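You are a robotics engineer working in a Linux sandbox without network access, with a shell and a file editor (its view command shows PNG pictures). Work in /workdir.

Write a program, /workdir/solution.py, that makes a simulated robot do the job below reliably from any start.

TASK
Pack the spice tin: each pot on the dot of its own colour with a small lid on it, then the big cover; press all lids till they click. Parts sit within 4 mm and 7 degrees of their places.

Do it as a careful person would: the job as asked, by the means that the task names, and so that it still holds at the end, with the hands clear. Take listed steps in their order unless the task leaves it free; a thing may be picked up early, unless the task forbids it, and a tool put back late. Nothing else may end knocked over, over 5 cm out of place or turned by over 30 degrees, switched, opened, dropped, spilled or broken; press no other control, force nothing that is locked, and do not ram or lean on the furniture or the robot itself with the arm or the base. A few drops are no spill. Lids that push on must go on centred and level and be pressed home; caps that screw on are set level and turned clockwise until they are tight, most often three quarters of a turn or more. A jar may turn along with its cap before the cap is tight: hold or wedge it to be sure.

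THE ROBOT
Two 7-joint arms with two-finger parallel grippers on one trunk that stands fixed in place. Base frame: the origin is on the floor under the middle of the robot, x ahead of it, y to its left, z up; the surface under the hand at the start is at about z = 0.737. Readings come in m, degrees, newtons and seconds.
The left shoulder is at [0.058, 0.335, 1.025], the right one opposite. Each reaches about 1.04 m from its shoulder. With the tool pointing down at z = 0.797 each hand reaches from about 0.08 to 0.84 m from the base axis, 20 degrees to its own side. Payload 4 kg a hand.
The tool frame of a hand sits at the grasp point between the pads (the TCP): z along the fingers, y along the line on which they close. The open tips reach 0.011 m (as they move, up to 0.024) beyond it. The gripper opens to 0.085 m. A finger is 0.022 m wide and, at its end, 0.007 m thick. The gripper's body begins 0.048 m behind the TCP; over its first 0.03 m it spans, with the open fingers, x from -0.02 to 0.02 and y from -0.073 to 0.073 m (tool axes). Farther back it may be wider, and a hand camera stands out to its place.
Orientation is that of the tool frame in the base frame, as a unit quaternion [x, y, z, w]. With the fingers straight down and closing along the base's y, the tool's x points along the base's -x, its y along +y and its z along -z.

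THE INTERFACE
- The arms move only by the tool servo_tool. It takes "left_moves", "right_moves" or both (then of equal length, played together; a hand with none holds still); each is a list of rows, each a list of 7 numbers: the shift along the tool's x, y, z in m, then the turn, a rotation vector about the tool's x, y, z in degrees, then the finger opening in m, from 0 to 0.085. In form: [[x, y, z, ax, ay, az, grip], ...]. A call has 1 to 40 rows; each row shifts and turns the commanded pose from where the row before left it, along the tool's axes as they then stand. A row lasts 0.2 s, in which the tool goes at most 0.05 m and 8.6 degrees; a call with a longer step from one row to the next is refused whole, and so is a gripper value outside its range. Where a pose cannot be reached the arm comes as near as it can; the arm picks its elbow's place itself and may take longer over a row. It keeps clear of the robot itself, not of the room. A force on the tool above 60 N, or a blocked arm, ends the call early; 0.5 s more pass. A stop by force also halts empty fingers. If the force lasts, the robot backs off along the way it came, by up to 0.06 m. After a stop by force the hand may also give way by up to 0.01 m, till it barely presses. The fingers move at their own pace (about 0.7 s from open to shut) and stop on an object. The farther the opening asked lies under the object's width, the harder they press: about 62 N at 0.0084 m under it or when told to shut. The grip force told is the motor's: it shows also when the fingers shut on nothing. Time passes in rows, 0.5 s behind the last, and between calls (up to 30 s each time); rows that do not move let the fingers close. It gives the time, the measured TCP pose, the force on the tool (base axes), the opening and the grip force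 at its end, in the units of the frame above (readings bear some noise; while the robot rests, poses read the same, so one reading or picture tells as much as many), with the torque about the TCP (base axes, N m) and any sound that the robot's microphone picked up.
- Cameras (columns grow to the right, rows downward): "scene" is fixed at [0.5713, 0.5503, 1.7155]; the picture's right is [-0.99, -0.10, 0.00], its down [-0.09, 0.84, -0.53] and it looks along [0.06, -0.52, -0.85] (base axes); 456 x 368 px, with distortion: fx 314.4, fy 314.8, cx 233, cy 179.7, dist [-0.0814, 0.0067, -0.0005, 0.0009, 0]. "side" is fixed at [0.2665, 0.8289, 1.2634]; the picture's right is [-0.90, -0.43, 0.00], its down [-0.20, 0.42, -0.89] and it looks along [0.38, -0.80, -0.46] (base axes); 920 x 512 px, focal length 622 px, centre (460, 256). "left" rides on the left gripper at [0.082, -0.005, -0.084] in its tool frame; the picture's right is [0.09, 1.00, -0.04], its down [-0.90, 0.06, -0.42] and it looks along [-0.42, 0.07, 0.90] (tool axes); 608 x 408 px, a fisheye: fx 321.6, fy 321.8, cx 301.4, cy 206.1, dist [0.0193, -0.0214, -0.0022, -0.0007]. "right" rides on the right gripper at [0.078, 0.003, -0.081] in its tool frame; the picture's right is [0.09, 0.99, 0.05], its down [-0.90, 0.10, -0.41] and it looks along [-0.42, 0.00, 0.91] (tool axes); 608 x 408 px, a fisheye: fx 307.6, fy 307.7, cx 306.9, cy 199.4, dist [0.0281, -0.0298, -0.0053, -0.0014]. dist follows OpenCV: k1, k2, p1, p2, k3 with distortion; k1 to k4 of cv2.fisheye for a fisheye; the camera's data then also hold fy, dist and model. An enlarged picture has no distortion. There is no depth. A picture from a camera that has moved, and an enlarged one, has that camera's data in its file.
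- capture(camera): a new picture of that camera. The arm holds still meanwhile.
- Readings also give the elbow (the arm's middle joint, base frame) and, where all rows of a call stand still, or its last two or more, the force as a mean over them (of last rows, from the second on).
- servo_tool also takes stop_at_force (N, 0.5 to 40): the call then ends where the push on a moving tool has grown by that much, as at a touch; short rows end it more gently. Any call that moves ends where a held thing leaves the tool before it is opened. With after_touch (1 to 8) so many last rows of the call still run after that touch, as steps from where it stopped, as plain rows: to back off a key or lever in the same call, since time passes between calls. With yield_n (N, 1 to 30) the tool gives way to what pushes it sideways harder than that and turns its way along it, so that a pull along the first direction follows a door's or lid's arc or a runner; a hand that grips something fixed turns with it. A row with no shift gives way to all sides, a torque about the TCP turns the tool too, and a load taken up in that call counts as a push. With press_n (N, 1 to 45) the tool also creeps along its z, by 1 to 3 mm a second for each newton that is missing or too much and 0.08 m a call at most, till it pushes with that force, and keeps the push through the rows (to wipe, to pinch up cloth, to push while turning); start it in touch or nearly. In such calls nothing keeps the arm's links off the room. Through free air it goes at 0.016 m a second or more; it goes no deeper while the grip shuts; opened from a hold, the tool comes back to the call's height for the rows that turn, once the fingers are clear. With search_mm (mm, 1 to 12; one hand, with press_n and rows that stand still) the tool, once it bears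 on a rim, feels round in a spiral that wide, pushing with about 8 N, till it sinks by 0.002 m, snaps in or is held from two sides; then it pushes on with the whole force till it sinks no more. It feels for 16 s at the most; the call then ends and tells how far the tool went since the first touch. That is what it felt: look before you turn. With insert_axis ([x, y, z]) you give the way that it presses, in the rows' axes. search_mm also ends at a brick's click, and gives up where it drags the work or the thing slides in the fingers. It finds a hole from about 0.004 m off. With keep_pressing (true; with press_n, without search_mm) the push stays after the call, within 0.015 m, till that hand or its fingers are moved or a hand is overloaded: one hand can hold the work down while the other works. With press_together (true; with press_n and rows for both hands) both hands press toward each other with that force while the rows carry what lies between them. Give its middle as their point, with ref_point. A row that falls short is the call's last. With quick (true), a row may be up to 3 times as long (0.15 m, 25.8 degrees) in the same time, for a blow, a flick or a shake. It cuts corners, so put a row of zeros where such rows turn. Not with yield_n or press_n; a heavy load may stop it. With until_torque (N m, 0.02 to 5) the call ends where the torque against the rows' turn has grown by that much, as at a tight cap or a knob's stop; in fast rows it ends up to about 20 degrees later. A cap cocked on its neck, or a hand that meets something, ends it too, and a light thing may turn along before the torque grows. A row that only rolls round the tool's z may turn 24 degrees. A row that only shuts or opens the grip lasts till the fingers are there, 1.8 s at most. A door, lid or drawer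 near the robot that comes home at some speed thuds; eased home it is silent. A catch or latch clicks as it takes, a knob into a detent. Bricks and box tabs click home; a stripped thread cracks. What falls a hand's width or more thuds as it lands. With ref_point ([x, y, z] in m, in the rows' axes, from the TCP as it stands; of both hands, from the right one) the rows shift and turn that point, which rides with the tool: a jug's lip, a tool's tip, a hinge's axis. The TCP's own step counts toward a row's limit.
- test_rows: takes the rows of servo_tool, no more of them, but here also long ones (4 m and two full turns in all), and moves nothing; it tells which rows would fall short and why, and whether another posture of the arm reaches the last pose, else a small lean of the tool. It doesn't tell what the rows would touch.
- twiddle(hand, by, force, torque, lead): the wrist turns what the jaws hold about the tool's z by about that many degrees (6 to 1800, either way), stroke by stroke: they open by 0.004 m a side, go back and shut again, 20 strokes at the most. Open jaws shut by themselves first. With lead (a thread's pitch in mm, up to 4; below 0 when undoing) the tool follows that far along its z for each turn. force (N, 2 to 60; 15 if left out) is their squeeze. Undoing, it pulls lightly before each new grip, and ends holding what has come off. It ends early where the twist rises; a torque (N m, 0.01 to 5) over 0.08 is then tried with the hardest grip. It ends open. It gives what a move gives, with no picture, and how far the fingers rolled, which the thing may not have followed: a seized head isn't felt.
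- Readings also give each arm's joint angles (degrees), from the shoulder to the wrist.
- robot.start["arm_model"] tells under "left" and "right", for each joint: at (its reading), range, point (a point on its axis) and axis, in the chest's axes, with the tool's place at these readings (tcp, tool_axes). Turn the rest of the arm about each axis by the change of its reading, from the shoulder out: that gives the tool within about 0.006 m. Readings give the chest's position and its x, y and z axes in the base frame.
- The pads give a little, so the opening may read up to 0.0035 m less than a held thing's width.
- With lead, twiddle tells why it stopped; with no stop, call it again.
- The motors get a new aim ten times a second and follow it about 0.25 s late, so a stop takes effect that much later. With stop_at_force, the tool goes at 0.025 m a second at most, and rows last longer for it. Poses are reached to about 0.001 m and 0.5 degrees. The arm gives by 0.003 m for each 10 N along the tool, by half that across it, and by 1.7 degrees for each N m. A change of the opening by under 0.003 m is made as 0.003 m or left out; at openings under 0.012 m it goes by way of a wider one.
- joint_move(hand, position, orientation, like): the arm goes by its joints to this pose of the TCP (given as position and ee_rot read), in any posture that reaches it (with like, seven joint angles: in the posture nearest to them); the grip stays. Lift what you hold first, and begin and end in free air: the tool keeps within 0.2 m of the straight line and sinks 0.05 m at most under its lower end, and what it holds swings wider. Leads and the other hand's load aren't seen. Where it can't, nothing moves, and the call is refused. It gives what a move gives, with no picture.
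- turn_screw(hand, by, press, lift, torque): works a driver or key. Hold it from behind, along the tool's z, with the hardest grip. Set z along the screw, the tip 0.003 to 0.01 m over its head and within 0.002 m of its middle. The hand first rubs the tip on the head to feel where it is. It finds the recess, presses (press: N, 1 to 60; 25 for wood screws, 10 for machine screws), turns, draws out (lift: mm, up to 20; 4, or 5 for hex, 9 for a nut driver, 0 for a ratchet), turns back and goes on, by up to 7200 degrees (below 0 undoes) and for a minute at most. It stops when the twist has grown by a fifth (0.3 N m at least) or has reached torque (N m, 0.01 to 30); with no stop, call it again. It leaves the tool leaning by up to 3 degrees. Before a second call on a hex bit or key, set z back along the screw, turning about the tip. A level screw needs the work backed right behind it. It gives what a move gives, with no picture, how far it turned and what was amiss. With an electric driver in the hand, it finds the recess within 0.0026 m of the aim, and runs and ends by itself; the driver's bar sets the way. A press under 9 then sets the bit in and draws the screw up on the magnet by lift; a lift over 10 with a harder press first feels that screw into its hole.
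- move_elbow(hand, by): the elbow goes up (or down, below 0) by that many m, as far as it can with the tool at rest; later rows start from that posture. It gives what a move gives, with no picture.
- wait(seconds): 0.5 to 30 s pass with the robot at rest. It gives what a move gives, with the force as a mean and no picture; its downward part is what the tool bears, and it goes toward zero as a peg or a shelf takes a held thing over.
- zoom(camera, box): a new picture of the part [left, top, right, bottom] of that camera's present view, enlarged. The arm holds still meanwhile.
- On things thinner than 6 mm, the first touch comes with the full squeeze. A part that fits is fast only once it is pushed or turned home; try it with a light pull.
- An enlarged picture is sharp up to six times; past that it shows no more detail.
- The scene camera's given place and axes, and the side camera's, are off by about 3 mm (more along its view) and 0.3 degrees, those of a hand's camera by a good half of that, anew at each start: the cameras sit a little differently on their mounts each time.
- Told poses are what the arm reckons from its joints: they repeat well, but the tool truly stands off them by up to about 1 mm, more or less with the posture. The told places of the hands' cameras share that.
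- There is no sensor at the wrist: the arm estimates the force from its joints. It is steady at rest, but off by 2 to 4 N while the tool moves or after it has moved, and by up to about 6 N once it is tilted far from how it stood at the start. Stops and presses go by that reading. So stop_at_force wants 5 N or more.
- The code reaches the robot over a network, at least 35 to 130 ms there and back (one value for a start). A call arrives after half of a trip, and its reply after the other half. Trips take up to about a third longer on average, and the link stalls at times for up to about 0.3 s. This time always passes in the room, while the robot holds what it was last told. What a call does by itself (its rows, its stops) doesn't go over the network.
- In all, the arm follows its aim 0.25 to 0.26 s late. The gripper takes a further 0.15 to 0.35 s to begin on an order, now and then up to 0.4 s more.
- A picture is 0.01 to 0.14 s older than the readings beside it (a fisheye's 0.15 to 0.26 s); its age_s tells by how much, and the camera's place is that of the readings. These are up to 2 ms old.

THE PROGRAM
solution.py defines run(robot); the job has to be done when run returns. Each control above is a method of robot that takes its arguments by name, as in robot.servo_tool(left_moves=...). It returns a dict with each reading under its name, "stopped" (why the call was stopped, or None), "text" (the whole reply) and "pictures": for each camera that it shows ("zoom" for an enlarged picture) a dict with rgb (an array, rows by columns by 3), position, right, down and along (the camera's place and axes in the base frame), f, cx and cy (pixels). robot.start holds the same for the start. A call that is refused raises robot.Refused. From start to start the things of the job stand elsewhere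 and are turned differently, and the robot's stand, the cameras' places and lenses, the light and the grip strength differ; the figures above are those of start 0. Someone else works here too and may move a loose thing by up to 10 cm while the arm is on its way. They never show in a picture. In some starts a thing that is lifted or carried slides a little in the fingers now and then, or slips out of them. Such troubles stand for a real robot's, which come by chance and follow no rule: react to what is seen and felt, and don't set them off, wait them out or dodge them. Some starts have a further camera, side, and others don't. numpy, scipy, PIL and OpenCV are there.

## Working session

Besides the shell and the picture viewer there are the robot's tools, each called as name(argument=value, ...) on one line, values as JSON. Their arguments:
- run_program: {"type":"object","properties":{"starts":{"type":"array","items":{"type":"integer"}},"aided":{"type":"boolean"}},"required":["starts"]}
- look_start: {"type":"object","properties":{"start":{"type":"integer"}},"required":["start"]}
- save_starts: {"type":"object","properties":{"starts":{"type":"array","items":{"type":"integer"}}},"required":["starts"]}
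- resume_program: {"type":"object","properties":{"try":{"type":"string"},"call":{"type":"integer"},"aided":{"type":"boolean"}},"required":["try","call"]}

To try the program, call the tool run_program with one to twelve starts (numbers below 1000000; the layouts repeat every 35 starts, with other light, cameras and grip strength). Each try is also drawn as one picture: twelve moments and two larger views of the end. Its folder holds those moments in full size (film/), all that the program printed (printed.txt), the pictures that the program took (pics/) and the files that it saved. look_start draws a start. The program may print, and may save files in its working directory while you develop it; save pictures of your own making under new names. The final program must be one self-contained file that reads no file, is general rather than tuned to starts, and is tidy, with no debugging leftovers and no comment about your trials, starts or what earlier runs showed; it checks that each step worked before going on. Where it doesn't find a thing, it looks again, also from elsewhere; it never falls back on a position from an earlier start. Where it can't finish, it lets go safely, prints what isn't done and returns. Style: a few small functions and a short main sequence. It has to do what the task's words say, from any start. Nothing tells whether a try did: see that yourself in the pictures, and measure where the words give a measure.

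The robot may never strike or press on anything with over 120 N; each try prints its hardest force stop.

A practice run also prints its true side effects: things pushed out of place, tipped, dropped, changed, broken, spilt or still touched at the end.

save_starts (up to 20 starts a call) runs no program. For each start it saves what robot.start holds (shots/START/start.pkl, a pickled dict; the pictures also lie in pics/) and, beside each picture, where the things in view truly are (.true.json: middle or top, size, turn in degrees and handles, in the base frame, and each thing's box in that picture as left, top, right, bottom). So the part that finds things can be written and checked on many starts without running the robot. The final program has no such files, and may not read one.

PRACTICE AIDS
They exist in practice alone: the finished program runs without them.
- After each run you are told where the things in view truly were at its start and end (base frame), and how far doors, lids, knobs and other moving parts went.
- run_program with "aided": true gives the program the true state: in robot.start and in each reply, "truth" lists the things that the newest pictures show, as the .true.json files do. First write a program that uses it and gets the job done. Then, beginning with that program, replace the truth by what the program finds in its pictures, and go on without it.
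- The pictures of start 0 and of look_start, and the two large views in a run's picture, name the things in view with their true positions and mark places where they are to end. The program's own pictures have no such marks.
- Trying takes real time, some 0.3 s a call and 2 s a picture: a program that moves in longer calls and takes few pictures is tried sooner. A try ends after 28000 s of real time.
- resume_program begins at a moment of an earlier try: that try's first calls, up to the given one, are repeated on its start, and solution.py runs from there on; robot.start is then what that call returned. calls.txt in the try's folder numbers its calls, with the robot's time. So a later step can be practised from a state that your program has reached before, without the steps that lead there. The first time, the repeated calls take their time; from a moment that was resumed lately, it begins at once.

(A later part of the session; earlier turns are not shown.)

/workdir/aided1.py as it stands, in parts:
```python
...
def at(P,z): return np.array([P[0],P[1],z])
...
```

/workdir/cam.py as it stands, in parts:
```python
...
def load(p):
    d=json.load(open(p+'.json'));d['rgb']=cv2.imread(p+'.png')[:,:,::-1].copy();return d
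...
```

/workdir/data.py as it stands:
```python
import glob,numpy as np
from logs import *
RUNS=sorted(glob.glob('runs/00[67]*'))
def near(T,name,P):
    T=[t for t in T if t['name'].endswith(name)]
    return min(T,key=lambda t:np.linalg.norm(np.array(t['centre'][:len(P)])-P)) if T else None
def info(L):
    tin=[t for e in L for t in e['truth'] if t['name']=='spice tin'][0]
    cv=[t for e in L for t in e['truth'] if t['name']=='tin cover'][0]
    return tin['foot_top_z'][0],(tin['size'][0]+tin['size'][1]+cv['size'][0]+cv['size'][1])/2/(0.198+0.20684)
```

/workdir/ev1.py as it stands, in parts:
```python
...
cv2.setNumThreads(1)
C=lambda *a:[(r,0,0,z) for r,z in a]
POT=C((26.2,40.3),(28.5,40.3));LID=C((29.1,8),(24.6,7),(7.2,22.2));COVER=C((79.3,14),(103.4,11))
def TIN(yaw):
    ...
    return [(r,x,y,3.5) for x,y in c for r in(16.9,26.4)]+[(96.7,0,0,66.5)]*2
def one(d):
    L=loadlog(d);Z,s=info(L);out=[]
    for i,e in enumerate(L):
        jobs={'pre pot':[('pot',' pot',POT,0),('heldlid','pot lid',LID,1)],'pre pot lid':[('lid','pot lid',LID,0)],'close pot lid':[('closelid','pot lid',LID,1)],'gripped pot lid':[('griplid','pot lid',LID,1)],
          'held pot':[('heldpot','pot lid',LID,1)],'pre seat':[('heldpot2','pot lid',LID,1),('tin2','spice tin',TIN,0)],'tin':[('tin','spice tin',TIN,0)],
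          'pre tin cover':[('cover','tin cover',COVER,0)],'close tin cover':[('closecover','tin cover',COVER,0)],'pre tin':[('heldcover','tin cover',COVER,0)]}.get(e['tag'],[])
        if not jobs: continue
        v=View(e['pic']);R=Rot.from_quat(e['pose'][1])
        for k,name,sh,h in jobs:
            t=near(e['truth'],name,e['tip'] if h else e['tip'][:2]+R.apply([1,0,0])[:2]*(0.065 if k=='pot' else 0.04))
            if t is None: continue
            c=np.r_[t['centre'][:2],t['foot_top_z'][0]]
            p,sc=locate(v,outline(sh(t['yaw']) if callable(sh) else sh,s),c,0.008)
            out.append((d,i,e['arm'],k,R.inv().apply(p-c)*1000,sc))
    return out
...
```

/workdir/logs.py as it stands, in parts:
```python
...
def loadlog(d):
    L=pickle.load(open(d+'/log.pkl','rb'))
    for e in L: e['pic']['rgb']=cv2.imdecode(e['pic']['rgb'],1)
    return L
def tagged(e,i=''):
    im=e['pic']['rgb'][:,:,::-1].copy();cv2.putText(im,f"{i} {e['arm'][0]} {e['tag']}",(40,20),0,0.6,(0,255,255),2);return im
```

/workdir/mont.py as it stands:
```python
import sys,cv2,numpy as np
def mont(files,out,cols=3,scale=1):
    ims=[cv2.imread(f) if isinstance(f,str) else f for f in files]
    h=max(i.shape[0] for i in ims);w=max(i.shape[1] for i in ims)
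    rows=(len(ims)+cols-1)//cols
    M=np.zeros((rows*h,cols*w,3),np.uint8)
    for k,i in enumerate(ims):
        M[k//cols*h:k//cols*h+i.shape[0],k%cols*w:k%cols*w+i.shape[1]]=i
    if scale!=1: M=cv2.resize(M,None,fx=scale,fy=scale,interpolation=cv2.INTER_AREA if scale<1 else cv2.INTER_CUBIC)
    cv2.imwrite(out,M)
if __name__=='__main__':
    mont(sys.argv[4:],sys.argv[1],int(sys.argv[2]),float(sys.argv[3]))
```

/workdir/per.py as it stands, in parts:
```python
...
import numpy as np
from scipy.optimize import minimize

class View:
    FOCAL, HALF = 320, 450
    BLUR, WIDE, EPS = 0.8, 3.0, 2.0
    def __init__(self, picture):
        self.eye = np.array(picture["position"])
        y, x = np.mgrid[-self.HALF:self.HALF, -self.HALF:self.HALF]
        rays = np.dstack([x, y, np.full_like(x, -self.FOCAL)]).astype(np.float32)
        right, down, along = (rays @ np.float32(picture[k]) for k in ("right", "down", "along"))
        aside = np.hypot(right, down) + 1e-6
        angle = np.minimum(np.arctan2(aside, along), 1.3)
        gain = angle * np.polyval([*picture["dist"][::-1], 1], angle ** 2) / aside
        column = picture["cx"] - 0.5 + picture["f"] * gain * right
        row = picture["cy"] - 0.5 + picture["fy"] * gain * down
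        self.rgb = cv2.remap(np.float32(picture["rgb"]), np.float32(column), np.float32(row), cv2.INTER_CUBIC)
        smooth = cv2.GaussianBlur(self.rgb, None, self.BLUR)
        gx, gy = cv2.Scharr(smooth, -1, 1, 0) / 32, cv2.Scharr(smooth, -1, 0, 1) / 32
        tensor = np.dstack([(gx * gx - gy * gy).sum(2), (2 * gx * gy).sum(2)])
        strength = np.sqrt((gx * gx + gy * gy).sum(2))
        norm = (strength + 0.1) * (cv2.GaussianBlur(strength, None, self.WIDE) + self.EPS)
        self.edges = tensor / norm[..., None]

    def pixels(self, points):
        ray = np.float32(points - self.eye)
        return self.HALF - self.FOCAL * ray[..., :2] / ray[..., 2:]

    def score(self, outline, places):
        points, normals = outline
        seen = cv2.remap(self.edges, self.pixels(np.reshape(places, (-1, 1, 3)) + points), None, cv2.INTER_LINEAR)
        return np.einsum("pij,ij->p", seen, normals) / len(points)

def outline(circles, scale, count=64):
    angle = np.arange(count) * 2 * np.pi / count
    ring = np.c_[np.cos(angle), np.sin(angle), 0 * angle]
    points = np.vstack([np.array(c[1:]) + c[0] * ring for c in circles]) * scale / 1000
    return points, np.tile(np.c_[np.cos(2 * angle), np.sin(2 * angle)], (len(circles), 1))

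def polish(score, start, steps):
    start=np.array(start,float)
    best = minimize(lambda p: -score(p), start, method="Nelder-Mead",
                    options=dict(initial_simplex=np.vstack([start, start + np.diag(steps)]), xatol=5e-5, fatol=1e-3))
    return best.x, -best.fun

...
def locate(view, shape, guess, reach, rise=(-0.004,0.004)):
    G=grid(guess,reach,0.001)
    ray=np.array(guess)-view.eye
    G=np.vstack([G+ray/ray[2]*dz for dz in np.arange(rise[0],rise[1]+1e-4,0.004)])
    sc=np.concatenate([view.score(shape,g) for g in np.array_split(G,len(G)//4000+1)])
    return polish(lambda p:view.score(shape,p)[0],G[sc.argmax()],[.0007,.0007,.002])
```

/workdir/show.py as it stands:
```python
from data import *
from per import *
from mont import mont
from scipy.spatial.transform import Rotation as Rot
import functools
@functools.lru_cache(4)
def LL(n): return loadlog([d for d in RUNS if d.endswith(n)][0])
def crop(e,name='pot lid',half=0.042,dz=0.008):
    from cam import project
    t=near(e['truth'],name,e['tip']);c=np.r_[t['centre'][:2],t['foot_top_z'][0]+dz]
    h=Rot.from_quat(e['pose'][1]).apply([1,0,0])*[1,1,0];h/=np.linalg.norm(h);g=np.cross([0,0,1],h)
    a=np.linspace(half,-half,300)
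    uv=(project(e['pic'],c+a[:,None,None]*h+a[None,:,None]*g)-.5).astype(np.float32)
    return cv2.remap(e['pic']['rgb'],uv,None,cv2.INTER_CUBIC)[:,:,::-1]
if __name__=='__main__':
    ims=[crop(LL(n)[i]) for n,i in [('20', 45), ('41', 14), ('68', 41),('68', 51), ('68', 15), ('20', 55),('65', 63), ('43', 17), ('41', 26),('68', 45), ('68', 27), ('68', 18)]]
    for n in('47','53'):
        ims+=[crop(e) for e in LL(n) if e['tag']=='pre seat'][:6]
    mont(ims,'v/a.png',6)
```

View /workdir/v/a.png

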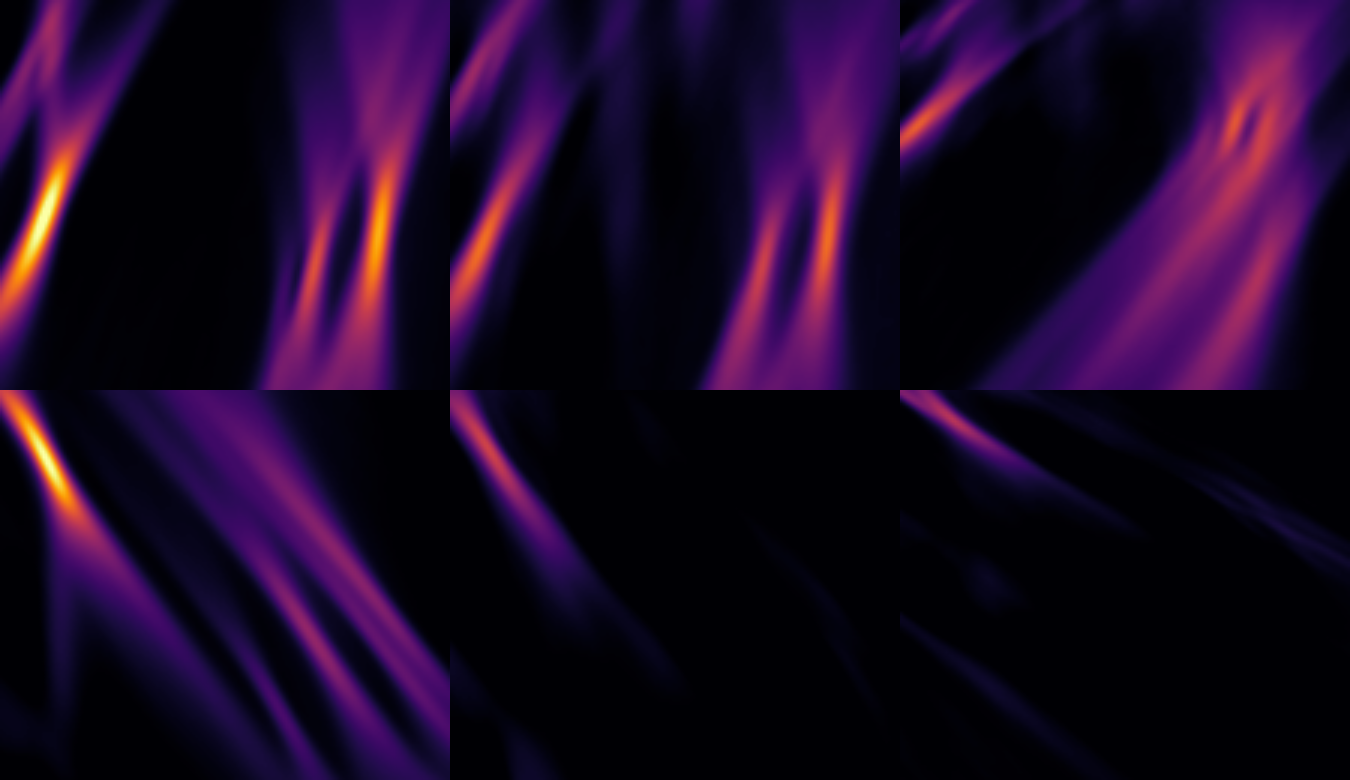

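```bash
cd /workdir && export OMP_NUM_THREADS=1 OPENBLAS_NUM_THREADS=1 && python3 - <<'E'
s=open('ev1.py').read()
s=s.replace("POT=C((26.2,40.3),(28.5,40.3));LID=C((29.1,8),(24.6,7),(7.2,22.2))","POT=C((26.4,40.3),(28.8,40.3));LID=C((29.1,8),(24.8,6),(7,22.2),(7,10));LIDDED=C((26.3,40),(28.5,40),(7,44.3),(7,56.5),(27.8,14))")
s=s.replace("('heldpot','pot lid',LID,1)","('heldpot',' pot',LIDDED,1)").replace("('heldpot2','pot lid',LID,1)","('heldpot2',' pot',LIDDED,1)")
s=s.replace("            if t is None: continue\n","            if t is None or h and np.linalg.norm(t['centre'][:2]-e['tip'][:2])>0.005: continue\n")
s=s.replace("def one(d):\n","def one(d):\n    if len(sys.argv)>1: View.BLUR,View.WIDE,View.EPS,View.POST=map(float,sys.argv[1:5])\n")
open('ev1.py','w').write(s)
s=open('per.py').read()
s=s.replace("        self.edges = tensor / norm[..., None]\n","        self.edges = tensor / norm[..., None]\n        if self.POST: self.edges=cv2.GaussianBlur(self.edges,None,self.POST)\n").replace("    def __init__(self, picture):","    POST=0\n    def __init__(self, picture):")
open('per.py','w').write(s)
E
python3 ev1.py; python3 ev1.py 0.8 3 1 0.7;python3 ev1.py 1.0 2 1 0.5
```

```text
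cams std [1.18 1.34 2.11] mean [ 0.3  -0.42  0.96] max [2.98 3.34 3.92]
closecover  13 med [-0.48 -0.04  0.03] std [0.76 0.36 0.78] max [1.68 0.69 2.28] score [1.03 1.09 1.24] [('43', 88), ('t9', 93), ('36', 97)]
closelid    134 med [ 0.05  0.   -0.27] std [0.72 0.55 0.87] max [1.88 2.08 4.68] score [0.92 1.01 1.15] [('41', 13), ('49', 32), ('68', 49)]
cover       13 med [0.39 0.06 0.19] std [0.52 0.47 0.51] max [1.46 1.19 0.97] score [1.23 1.29 1.41] [('38', 88), ('20', 87), ('65', 89)]
griplid     134 med [-0.14 -0.01  0.15] std [0.38 0.39 0.67] max [0.8  1.21 4.81] score [0.5  0.55 0.67] [('41', 14), ('61', 45), ('36', 14)]
heldcover   13 med [-0.3  -0.09 -1.25] std [0.42 0.33 0.77] max [0.8  0.58 1.77] score [0.75 0.82 0.93] [('43', 90), ('61', 98), ('47', 100)]
heldlid     89 med [-0.92 -0.07  0.76] std [2.12 0.27 0.85] max [11.42  0.64  4.7 ] score [0.5  0.56 0.63] [('43', 68), ('68', 15), ('47', 17)]
heldpot     89 med [ 0.28 -0.   -0.78] std [1.56 0.58 1.59] max [9.38 1.56 3.8 ] score [0.28 0.54 0.6 ] [('41', 57), ('47', 67), ('15', 39)]
heldpot2    88 med [ 0.16  0.04 -0.5 ] std [1.24 0.51 1.44] max [7.07 1.31 4.93] score [0.42 0.52 0.6 ] [('68', 54), ('20', 27), ('61', 79)]
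lid         135 med [ 0.12 -0.03 -0.79] std [0.88 0.62 0.74] max [4.73 3.07 2.11] score [0.91 1.13 1.3 ] [('20', 43), ('38', 75), ('65', 21)]
pot         89 med [ 0.17  0.17 -0.05] std [0.71 0.92 0.69] max [2.3  2.77 2.55] score [1.04 1.44 1.62] [('41', 55), ('61', 76), ('20', 15)]
tin         52 med [-0.24  0.17  1.5 ] std [1.22 0.62 0.89] max [3.52 1.39 2.07] score [1.18 1.29 1.49] [('20', 10), ('20', 4), ('20', 5)]
tin2        89 med [ 0.37 -0.12  1.71] std [0.66 1.02 0.92] max [1.81 3.39 3.83] score [0.3  0.52 0.96] [('47', 94), ('36', 67), ('38', 85)]
cams std [1.19 1.33 2.12] mean [ 0.3  -0.41  0.93] max [2.96 3.34 4.07]
closecover  13 med [-0.51 -0.02  0.05] std [0.76 0.37 0.81] max [1.67 0.75 2.24] score [1.08 1.11 1.23] [('43', 88), ('t9', 93), ('15', 96)]
closelid    134 med [ 0.1   0.01 -0.36] std [0.7  0.55 0.83] max [1.87 2.05 4.17] score [0.92 1.03 1.15] [('41', 13), ('49', 32), ('68', 49)]
cover       13 med [0.37 0.02 0.22] std [0.51 0.47 0.55] max [1.46 1.23 0.95] score [1.25 1.27 1.39] [('38', 88), ('20', 87), ('65', 89)]
griplid     134 med [-0.14 -0.01  0.14] std [0.37 0.39 0.64] max [0.82 1.21 4.61] score [0.53 0.57 0.69] [('41', 14), ('61', 45), ('36', 14)]
heldcover   13 med [-0.38 -0.08 -1.23] std [0.43 0.36 0.77] max [0.68 0.63 1.77] score [0.77 0.81 0.89] [('43', 90), ('61', 98), ('47', 100)]
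heldlid     89 med [-0.83 -0.02  0.7 ] std [1.71 0.31 0.92] max [11.68  1.29  4.69] score [0.52 0.57 0.63] [('43', 68), ('47', 17), ('68', 15)]
heldpot     89 med [ 0.32 -0.   -1.  ] std [1.53 0.55 1.54] max [9.77 1.31 3.36] score [0.26 0.54 0.61] [('49', 58), ('47', 67), ('65', 17)]
heldpot2    88 med [ 0.23  0.03 -0.52] std [1.24 0.52 1.41] max [7.29 1.32 4.85] score [0.43 0.51 0.6 ] [('68', 54), ('20', 27), ('61', 79)]
lid         135 med [ 0.14 -0.03 -0.71] std [0.87 0.62 0.7 ] max [4.68 3.08 2.15] score [0.92 1.12 1.28] [('20', 43), ('38', 75), ('65', 21)]
pot         89 med [ 0.15  0.17 -0.05] std [0.72 0.92 0.7 ] max [2.33 2.76 2.58] score [0.93 1.34 1.49] [('41', 55), ('61', 76), ('15', 50)]
tin         52 med [-0.21  0.18  1.44] std [1.22 0.62 0.92] max [3.52 1.38 2.16] score [1.13 1.23 1.43] [('20', 10), ('20', 4), ('20', 5)]
tin2        89 med [ 0.35 -0.18  1.69] std [0.68 1.02 0.95] max [1.75 3.49 4.24] score [0.31 0.51 0.91] [('47', 94), ('36', 67), ('47', 68)]
cams std [1.2  1.34 2.14] mean [ 0.31 -0.41  0.89] max [2.96 3.32 3.98]
closecover  13 med [-0.48 -0.03  0.08] std [0.76 0.36 0.86] max [1.6  0.73 2.33] score [0.92 0.95 1.03] [('43', 88), ('t9', 93), ('15', 96)]
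closelid    134 med [ 0.15  0.   -0.46] std [0.73 0.54 0.87] max [1.89 1.98 3.98] score [0.77 0.88 0.97] [('41', 13), ('49', 32), ('68', 49)]
cover       13 med [0.34 0.03 0.18] std [0.53 0.48 0.52] max [1.44 1.26 1.02] score [1.06 1.08 1.18] [('38', 88), ('20', 87), ('49', 88)]
griplid     134 med [-0.12 -0.    0.22] std [0.38 0.41 0.71] max [0.92 1.27 4.63] score [0.46 0.5  0.6 ] [('41', 14), ('61', 45), ('20', 14)]
heldcover   13 med [-0.4  -0.05 -1.27] std [0.43 0.35 0.77] max [0.66 0.57 1.67] score [0.68 0.71 0.78] [('43', 90), ('61', 98), ('47', 100)]
heldlid     89 med [-0.88 -0.01  0.85] std [1.72 0.33 0.97] max [11.49  1.39  5.21] score [0.45 0.5  0.55] [('43', 68), ('47', 17), ('68', 15)]
heldpot     89 med [ 0.46 -0.   -1.04] std [1.35 0.62 1.7 ] max [9.32 1.62 3.55] score [0.24 0.5  0.55] [('49', 58), ('65', 41), ('65', 17)]
heldpot2    88 med [ 0.21  0.04 -0.46] std [1.4  0.55 1.82] max [7.78 1.47 4.9 ] score [0.4  0.48 0.55] [('68', 54), ('20', 27), ('61', 79)]
lid         135 med [ 0.16 -0.03 -0.72] std [0.87 0.62 0.74] max [4.74 3.04 2.41] score [0.8  0.99 1.1 ] [('20', 43), ('38', 75), ('65', 21)]
pot         89 med [ 0.21  0.19 -0.03] std [0.72 0.92 0.73] max [2.28 2.75 2.82] score [0.88 1.27 1.39] [('41', 55), ('61', 76), ('20', 15)]
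tin         52 med [-0.16  0.15  1.52] std [1.23 0.62 0.94] max [3.4  1.4  2.05] score [0.97 1.05 1.22] [('20', 10), ('20', 4), ('20', 5)]
tin2        89 med [ 0.41 -0.14  1.79] std [0.66 1.01 1.07] max [1.89 3.31 4.17] score [0.29 0.46 0.79] [('47', 94), ('36', 67), ('47', 68)]
```

```bash
cd /workdir && export OMP_NUM_THREADS=1 OPENBLAS_NUM_THREADS=1 && python3 - <<'E'
from show import *
ims=[crop(LL(n)[i]) for n,i in [('43', 68), ('68', 15), ('47', 17),('41', 57), ('47', 67), ('15', 39),('68', 54), ('20', 27), ('61', 79),('49', 58), ('65', 41), ('65', 17)]]
mont(ims,'v/a.png',6)
mont([tagged(LL(n)[i],i) for n,i in[('47', 94), ('36', 67), ('38', 85),('20', 43), ('38', 75), ('41', 55)]],'v/b.png',3)
E
```

```text
(no output)
```

View /workdir/v/a.png

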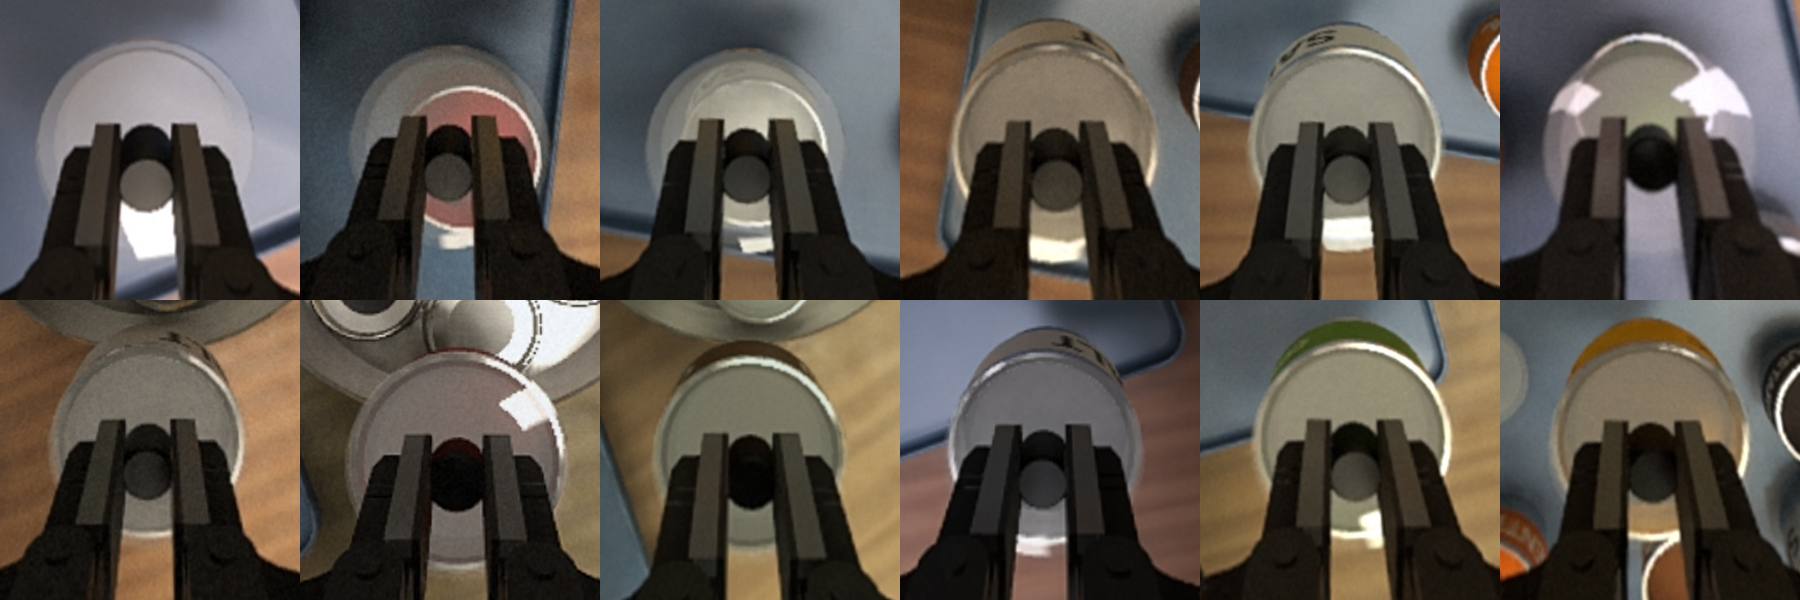

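View /workdir/v/b.png

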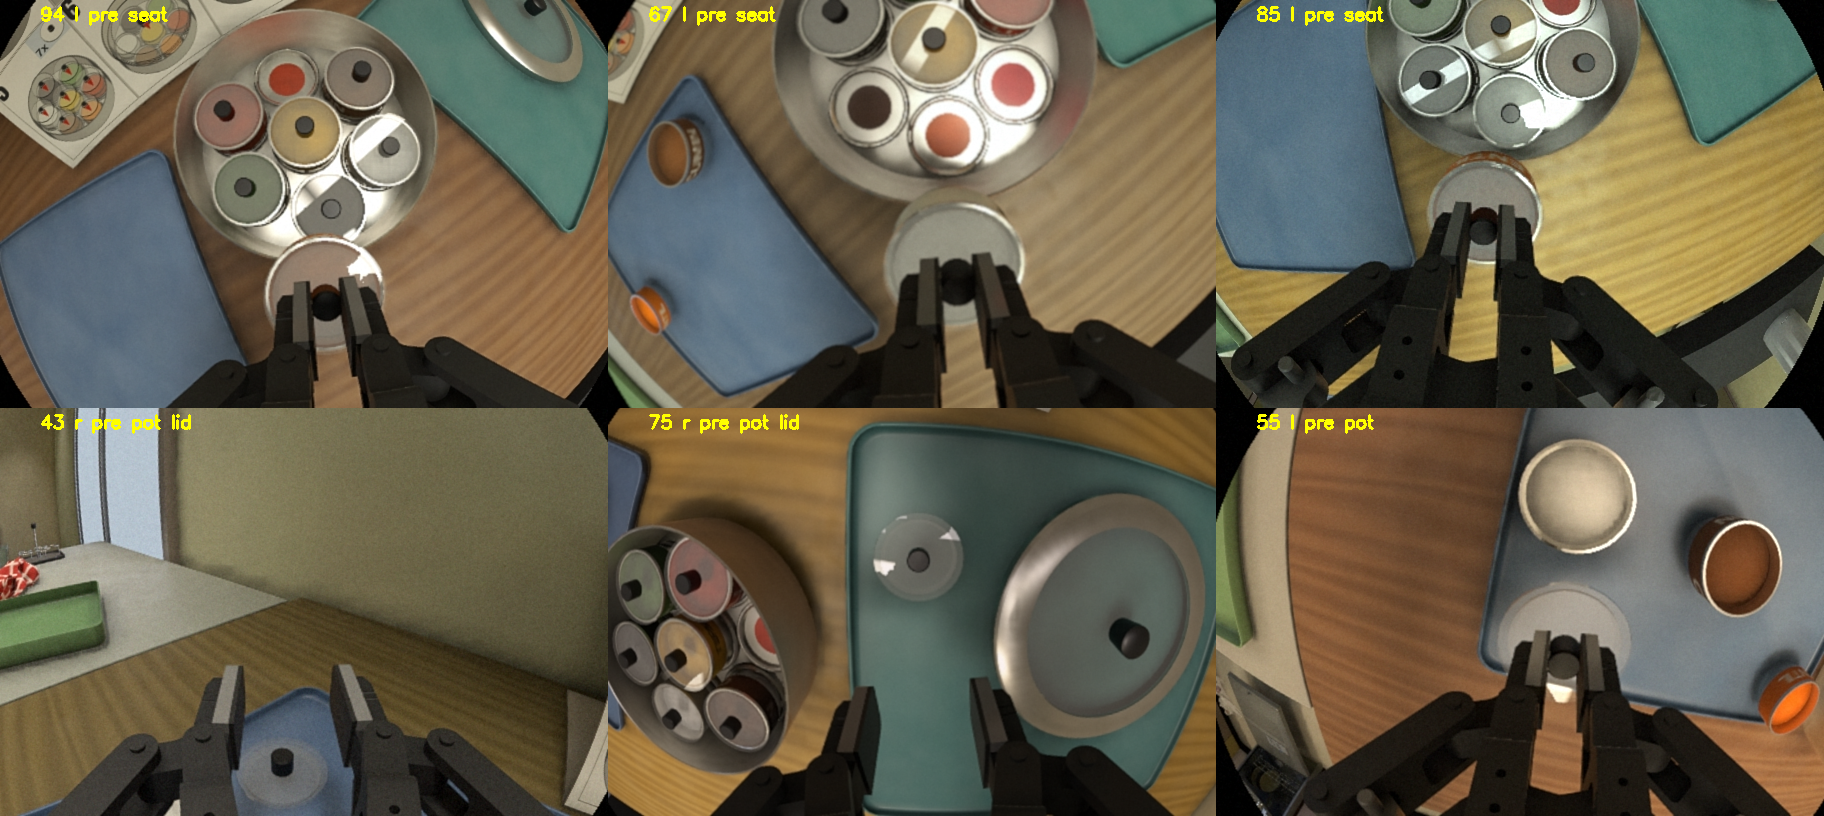

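```bash
cd /workdir && export OMP_NUM_THREADS=1 OPENBLAS_NUM_THREADS=1 && python3 - <<'E'
s=open('per.py').read()
a=s.index('def outline');b=s.index('def polish')
s=s[:a]+'''def arc(radius, height, span=360, facing=0, at=(0, 0)):
    angle = np.radians(facing + span * (np.arange(48) - 23.5) / 48)
    return np.c_[at[0] + radius * np.cos(angle), at[1] + radius * np.sin(angle), 0 * angle + height, angle]

def outline(arcs, scale, yaw=0):
    rows = np.vstack(arcs)
    angle = 2 * (rows[:, 3] + np.radians(yaw))
    return Rotation.from_euler("z", yaw, degrees=True).apply(rows[:, :3]) * scale / 1000, np.c_[np.cos(angle), np.sin(angle)]

'''+s[b:]
s=s.replace("import minimize\n","import minimize\nfrom scipy.spatial.transform import Rotation\n").replace("0.8, 3.0, 2.0","0.8, 3.0, 1.0").replace("POST=0\n","POST=0.7\n")
open('per.py','w').write(s)
s=open('ev1.py').read()
a=s.index('C=lambda');b=s.index('def one')
s=s[:a]+'''POT=[arc(26.4,40.3),arc(28.8,40.3)]
LID=[arc(29.1,8),arc(24.8,6),arc(7,22.2),arc(7,10)]
HLID=[arc(29.1,8,200),arc(24.8,5.5,200),arc(7,10.5,110),arc(7,22.2,110,180)]
HPOT=[arc(26.3,40,200),arc(28.5,40,200),arc(7,44.3,110),arc(7,56.3,110,180)]
COVER=[arc(79.3,14),arc(103.4,11)]
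def TIN(yaw):
    c=[(0,0)]+[(64.2*np.cos(a),64.2*np.sin(a)) for a in np.radians(yaw+60*np.arange(6))]
    return [arc(r,3.5,at=p) for p in c for r in(16.9,26.4)]+[arc(96.7,66.5,180,f) for f in(0,180)]
'''+s[b:]
s=s.replace("'heldlid','pot lid',LID","'heldlid','pot lid',HLID").replace("'griplid','pot lid',LID","'griplid','pot lid',HLID").replace('LIDDED','HPOT')
s=s.replace("outline(sh(t['yaw']) if callable(sh) else sh,s)","outline(sh(0),s,t['yaw']) if callable(sh) else outline(sh,s,np.degrees(np.arctan2(*R.apply([1,0,0])[1::-1])))")
s=s.replace("        if not jobs: continue","        if not jobs or e['tilt']>35 or (d[-2:],i)==('15',39): continue")
open('ev1.py','w').write(s)
E
python3 ev1.py
```

```text
cams std [1.15 1.34 2.11] mean [ 0.33 -0.43  0.9 ] max [2.86 3.35 3.97]
closecover  13 med [-0.41 -0.02  0.03] std [0.72 0.33 0.8 ] max [1.54 0.63 2.37] score [1.11 1.12 1.22] [('43', 88), ('t9', 93), ('15', 96)]
closelid    134 med [-0.01  0.   -0.19] std [0.71 0.54 0.86] max [1.74 2.21 4.4 ] score [0.93 1.03 1.15] [('41', 13), ('49', 32), ('68', 49)]
cover       13 med [0.5  0.05 0.15] std [0.54 0.48 0.52] max [1.48 1.29 1.09] score [1.24 1.28 1.41] [('38', 88), ('20', 87), ('65', 89)]
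griplid     134 med [-0.26 -0.02  0.36] std [0.39 0.38 0.64] max [0.88 1.1  4.96] score [1.21 1.32 1.48] [('41', 14), ('61', 45), ('61', 14)]
heldcover   13 med [-0.31 -0.1  -1.22] std [0.43 0.34 0.8 ] max [0.68 0.65 2.11] score [0.83 0.84 0.92] [('43', 90), ('47', 100), ('61', 98)]
heldlid     89 med [-0.94 -0.02  0.93] std [0.46 0.28 0.76] max [1.14 0.73 4.56] score [1.18 1.25 1.38] [('41', 15), ('65', 83), ('t9', 24)]
heldpot     88 med [ 0.37 -0.02 -0.85] std [0.61 0.36 0.79] max [3.23 0.83 3.63] score [1.02 1.2  1.32] [('49', 17), ('49', 27), ('20', 57)]
heldpot2    88 med [ 0.44 -0.01 -0.97] std [0.82 0.33 1.21] max [4.94 0.75 7.47] score [1.14 1.22 1.38] [('36', 41), ('36', 54), ('53', 54)]
lid         134 med [ 0.07 -0.01 -0.64] std [0.77 0.62 0.72] max [3.45 3.08 2.35] score [0.93 1.12 1.28] [('38', 75), ('65', 21), ('65', 76)]
pot         89 med [0.04 0.2  0.04] std [0.73 0.92 0.71] max [2.26 2.75 2.9 ] score [0.86 1.35 1.49] [('41', 55), ('61', 76), ('20', 15)]
tin         52 med [-0.34  0.16  1.5 ] std [1.22 0.62 0.89] max [3.49 1.43 1.93] score [1.13 1.23 1.43] [('20', 10), ('20', 4), ('20', 5)]
tin2        89 med [ 0.24 -0.15  1.68] std [0.68 1.01 1.01] max [1.85 3.49 3.83] score [0.3  0.51 0.91] [('47', 94), ('36', 67), ('47', 81)]
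```

```bash
cd /workdir && export OMP_NUM_THREADS=1 OPENBLAS_NUM_THREADS=1 && cat >> per.py <<'E'

def rings(view, radius, z, count):
    """The likeliest middles of level circles of that radius at that height."""
    per_metre = view.FOCAL / (view.eye[2] - z)
    size = int(radius * per_metre) + 3
    y, x = np.mgrid[-size:size + 1, -size:size + 1]
    kernel = np.exp(2j * np.arctan2(y, x) - (np.hypot(x, y) - radius * per_metre) ** 2 / 2)
    match = cv2.filter2D(view.edges[..., 0], -1, kernel.real) + cv2.filter2D(view.edges[..., 1], -1, kernel.imag)
    y, x = np.nonzero((match == cv2.dilate(match, np.ones((size, size)))) & (match > 1))
    best = np.argsort(-match[y, x])[:count]
    return view.eye + np.c_[x - view.HALF, y - view.HALF, 0 * x - view.FOCAL][best] / per_metre
E
cat > ev2.py <<'E'
from ev1 import *
import time
def one(d):
    L=loadlog(d);Z,s=info(L);out=[]
    ALL=[t for e in L[:12] for t in e['truth']]
    for i,e in enumerate(L[:12]):
        if e['tag']!='survey': continue
        v=View(e['pic']);t0=time.time()
        for k,name,sh,n in(('pot',' pot',POT[::-1],20),('lid','pot lid',LID,40),('cover','tin cover',COVER,4)):
            ol=outline(sh,s);r,h=np.hypot(*ol[0][0,:2]),ol[0][0,2]
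            for rank,c in enumerate(rings(v,r,Z+.003+h,n)):
                p,sc=locate(v,ol,c-[0,0,h],0.002)
                t=near(ALL,name,p[:2]);err=p-np.r_[t['centre'][:2],t['foot_top_z'][0]]
                parts=[v.score(outline([a],s),p)[0] for a in sh]
                o=min(ALL,key=lambda t:np.linalg.norm(t['centre'][:2]-p[:2]))
                def col(r,z): 
                    return np.median(cv2.remap(v.rgb,v.pixels(p+outline([arc(r,z)],s)[0])[None],None,cv2.INTER_LINEAR)[0],0)
                out.append(dict(d=d[-2:],i=i,k=k,p=p,sc=sc,err=err*1000,parts=parts,rank=rank,t=tuple(t['centre']),ang=np.degrees(np.arctan2(np.linalg.norm((p-v.eye)[:2]),v.eye[2]-p[2])),o=(o['name'],round(np.linalg.norm(o['centre'][:2]-p[:2]),3)),cols=[col(3,16),col(18,10),col(8,30),col(15,30)]))
    print(d,time.time()-t0)
    return out
if __name__=='__main__':
    O=sum(Pool(2).map(one,RUNS),[]);pickle.dump(O,open('v/O2.pkl','wb'))
E
time python3 ev2.py; cat > rep2.py <<'E'
import pickle,numpy as np
np.set_printoptions(precision=2,suppress=True,linewidth=200)
O=pickle.load(open('v/O2.pkl','rb'))
for k in('pot','lid','cover'):
    S=[o for o in O if o['k']==k];ok=lambda o:np.linalg.norm(o['err'][:2])<20
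    best={}
    for o in S:
        if ok(o) and o['sc']>best.get((o['d'],o['t']),{'sc':0})['sc']: best[o['d'],o['t']]=o
    B=sorted(best.values(),key=lambda o:o['sc'])
    print(k,len(B),'max rank',max(o['rank'] for o in B),'err max',np.abs([o['err'] for o in B]).max(0))
    f=lambda o:print('   ',o['d'],o['i'],o['p'],round(o['sc'],2),np.array(o['parts']),o['err'].round(0),round(o['ang']),o['o'][0],o['o'][1],np.mean(o['cols'][:2],1).round())
    [f(o) for o in B[:5]];print(' false')
    [f(o) for o in sorted([o for o in S if not ok(o) and not(o['o'][0]=='spice tin' and o['o'][1]<0.1)],key=lambda o:-o['sc'])[:8]]
E
python3 rep2.py
```

```text
runs/006_start9 0.3400576114654541
runs/007_start36 0.33556199073791504
runs/007_start43 0.3282771110534668
runs/007_start47 0.33536815643310547
runs/007_start61 0.33597564697265625
runs/007_start65 0.33351826667785645
runs/006_start15 0.3455510139465332
runs/006_start20 0.3428468704223633
runs/007_start38 0.33355712890625
runs/007_start41 0.344188928604126
runs/007_start49 0.3387930393218994
runs/007_start53 0.3268404006958008
runs/007_start68 0.31369948387145996
pot 91 max rank 5 err max [ 5.29  8.03 15.02]
    41 2 [0.64 0.49 0.75] 0.88 [0.9  0.86] [-2.  1. -5.] 48 salt pot 0.002 [134.  75.]
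    t9 9 [ 0.66 -0.25  0.74] 1.19 [1.24 1.13] [  4.  -4. -10.] 33 turmeric pot 0.005 [90. 78.]
    15 1 [0.69 0.31 0.74] 1.19 [0.97 1.41] [ 1. -0. -2.] 13 chilli pot 0.001 [93. 83.]
    41 3 [0.65 0.28 0.74] 1.19 [1.24 1.14] [ 2.  4. -8.] 35 turmeric pot 0.004 [139. 103.]
    36 2 [0.76 0.16 0.75] 1.21 [1.19 1.22] [-0. -3. -3.] 12 turmeric pot 0.003 [110.  93.]
 false
    36 1 [0.66 0.07 0.73] 1.27 [1.32 1.21] [ -4. -28. -22.] 41 mustard pot 0.028 [42. 40.]
    65 8 [ 0.65 -0.19  0.72] 1.23 [1.47 1.  ] [  24. -384.  -22.] 15 pot lid 0.004 [85. 96.]
    61 3 [0.49 0.2  0.71] 1.22 [1.4  1.04] [-60.  67. -22.] 18 pot lid 0.003 [106. 107.]
    61 8 [ 0.57 -0.27  0.72] 1.17 [1.24 1.11] [-172. -343.  -18.] 30 pot lid 0.007 [140. 112.]
    38 9 [ 0.57 -0.18  0.72] 1.17 [1.32 1.02] [-111. -364.  -18.] 17 pot lid 0.007 [102. 109.]
    20 8 [0.87 0.3  0.72] 1.17 [1.12 1.21] [  9.  18. -15.] 49 chilli pot 0.02 [88. 50.]
    49 8 [0.8  0.24 0.72] 1.16 [1.22 1.1 ] [125. 540. -21.] 44 pot lid 0.011 [98. 83.]
    38 8 [ 0.65 -0.16  0.72] 1.16 [1.35 0.96] [ -36. -344.  -20.] 12 pot lid 0.007 [ 52. 106.]
lid 91 max rank 13 err max [4.62 6.49 8.28]
    41 6 [ 0.44 -0.34  0.75] 0.87 [1.02 0.44 1.02 1.01] [ 1.  1. -1.] 15 pot lid 0.002 [ 91. 109.]
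    65 0 [0.35 0.32 0.74] 0.89 [1.17 0.39 0.96 1.02] [ 1. -1. -1.] 28 pot lid 0.002 [117. 158.]
    47 8 [ 0.71 -0.21  0.75] 0.91 [1.34 0.44 0.94 0.94] [-2.  3.  5.] 16 pot lid 0.004 [ 80. 121.]
    49 6 [ 0.37 -0.33  0.73] 0.93 [0.88 0.5  1.2  1.12] [-1.  3. -1.] 24 pot lid 0.004 [ 88. 129.]
    36 6 [ 0.43 -0.36  0.75] 0.93 [1.2  0.39 1.12 1.03] [ 1.  3. -1.] 16 pot lid 0.003 [136. 151.]
 false
    38 2 [0.68 0.18 0.77] 0.8 [1.66 0.71 0.31 0.5 ] [ 168. -131.   32.] 14 salt pot 0.001 [174. 136.]
    61 1 [0.66 0.2  0.75] 0.74 [1.5  0.79 0.21 0.46] [-143.  -69.   12.] 30 turmeric pot 0.011 [117. 100.]
    61 2 [0.75 0.07 0.75] 0.74 [1.31 0.85 0.36 0.42] [ -58. -195.   16.] 9 cumin pot 0.002 [62. 49.]
    47 2 [0.74 0.11 0.76] 0.72 [1.25 0.87 0.39 0.38] [ -88. -173.   14.] 5 chilli pot 0.002 [82. 65.]
    49 7 [ 0.57 -0.39  0.76] 0.72 [1.34 0.82 0.37 0.33] [193. -65.  21.] 23 mustard pot 0.006 [34. 25.]
    47 1 [0.72 0.33 0.76] 0.71 [1.34 0.83 0.37 0.32] [-108.   41.   17.] 10 coriander pot 0.002 [99. 81.]
    43 1 [0.67 0.3  0.76] 0.71 [1.46 0.81 0.53 0.05] [ -75. -100.   15.] 16 turmeric pot 0.001 [161. 142.]
    36 2 [0.69 0.19 0.79] 0.71 [0.92 0.9  0.43 0.59] [-109.  -87.   35.] 14 salt pot 0.009 [162. 127.]
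cover 13 max rank 0 err max [2.46 5.37 8.89]
    43 7 [ 0.71 -0.3   0.74] 1.11 [1.19 1.03] [ 2.  2. -5.] 13 tin cover 0.003 [ 75. 120.]
    t9 1 [0.71 0.28 0.75] 1.25 [1.46 1.03] [ 2.  1. -3.] 16 tin cover 0.002 [ 67. 114.]
    20 7 [ 0.77 -0.36  0.74] 1.28 [1.35 1.2 ] [ 2.  1. -3.] 10 tin cover 0.002 [ 80. 114.]
    41 7 [ 0.75 -0.21  0.75] 1.3 [1.55 1.05] [ 2.  3. -6.] 26 tin cover 0.004 [43. 81.]
    61 7 [ 0.71 -0.44  0.74] 1.31 [1.5  1.13] [ 2. -2.  0.] 10 tin cover 0.003 [ 67. 111.]
 false
    53 1 [0.92 0.2  0.74] 0.41 [0.6  0.22] [194. 436.  -8.] 38 coriander pot 0.189 [139. 123.]
    15 1 [0.72 0.13 0.74] 0.39 [0.53 0.25] [-25. 555.  -7.] 35 mustard pot 0.042 [125. 102.]
    38 0 [0.53 0.73 0.74] 0.39 [0.63 0.15] [-203. 1033.   -5.] 48 turmeric pot 0.406 [107. 107.]
    61 8 [ 0.91 -0.21  0.75] 0.38 [0.59 0.18] [208. 234.  12.] 33 pot lid 0.162 [94. 92.]
    49 0 [0.63 0.71 0.74] 0.38 [0.42 0.34] [-93. 573.   6.] 47 pot lid 0.373 [130. 128.]
    61 8 [0.34 0.26 0.74] 0.37 [0.67 0.07] [-364.  703.    5.] 56 pot lid 0.156 [144. 140.]
    15 8 [ 0.95 -0.23  0.74] 0.37 [0.48 0.26] [210. 195.   2.] 38 pot lid 0.178 [ 94. 120.]
    43 1 [0.76 0.75 0.74] 0.37 [0.46 0.27] [  48. 1055.   -1.] 47 pot lid 0.352 [124. 123.]
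real	0m26.675s
user	0m48.534s
sys	0m0.649s
```

```bash
cd /workdir && export OMP_NUM_THREADS=1 OPENBLAS_NUM_THREADS=1 && cat > ev3.py <<'E'
from ev1 import *
NAMES=['turmeric','chilli','coriander','mustard','salt','cumin','lentil']
def colour(v,p,s,z,r):
    return np.median(cv2.remap(v.rgb,v.pixels(p+outline([arc(r,z),arc(r/2,z)],s)[0])[None],None,cv2.INTER_LINEAR)[0],0)
def one(d):
    L=loadlog(d);Z,s=info(L);pots={};dots=[]
    for i,e in enumerate(L[:12]):
        v=View(e['pic'])
        if e['tag']=='survey':
            for t in e['truth']:
                if t['name'].endswith(' pot'):
                    c=np.r_[t['centre'][:2],t['foot_top_z'][0]];p,sc=locate(v,outline(POT,s),c,0.006)
                    if sc>0.85 and np.linalg.norm(p-c)<0.015: pots.setdefault(t['name'][:-4],[]).append((sc,e['arm'],colour(v,p,s,30,12)))
        else:
            t=near(e['truth'],'spice tin',[0,0]);p,sc=locate(v,outline(TIN(0),s,t['yaw']),np.r_[t['centre'][:2],Z],0.006)
            dots.append([colour(v,p+(k>0)*0.0642*s*np.array([np.cos(a),np.sin(a),0]),s,3.5,12) for k in range(7) for a in [np.radians(t['yaw']+60*k)]])
    return pots,dots
if __name__=='__main__':
    O=Pool(2).map(one,RUNS);pickle.dump(O,open('v/O3.pkl','wb'))
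    im=np.full((13*70,15*100,3),128,np.uint8)
    for r,(pots,dots) in enumerate(O):
        for k,n in enumerate(NAMES):
            for j,(sc,a,c) in enumerate(sorted(pots[n],key=lambda x:-x[0])[:4]): im[r*70:r*70+62,k*100+j*23:k*100+j*23+23]=np.clip(c[::-1],0,255)
            for j in range(4): im[r*70:r*70+62,800+k*100+j*23:800+k*100+j*23+23]=np.clip(dots[j][k][::-1],0,255)
    cv2.imwrite('v/a.png',im)
E
python3 ev3.py
```

```text
(no output)
```

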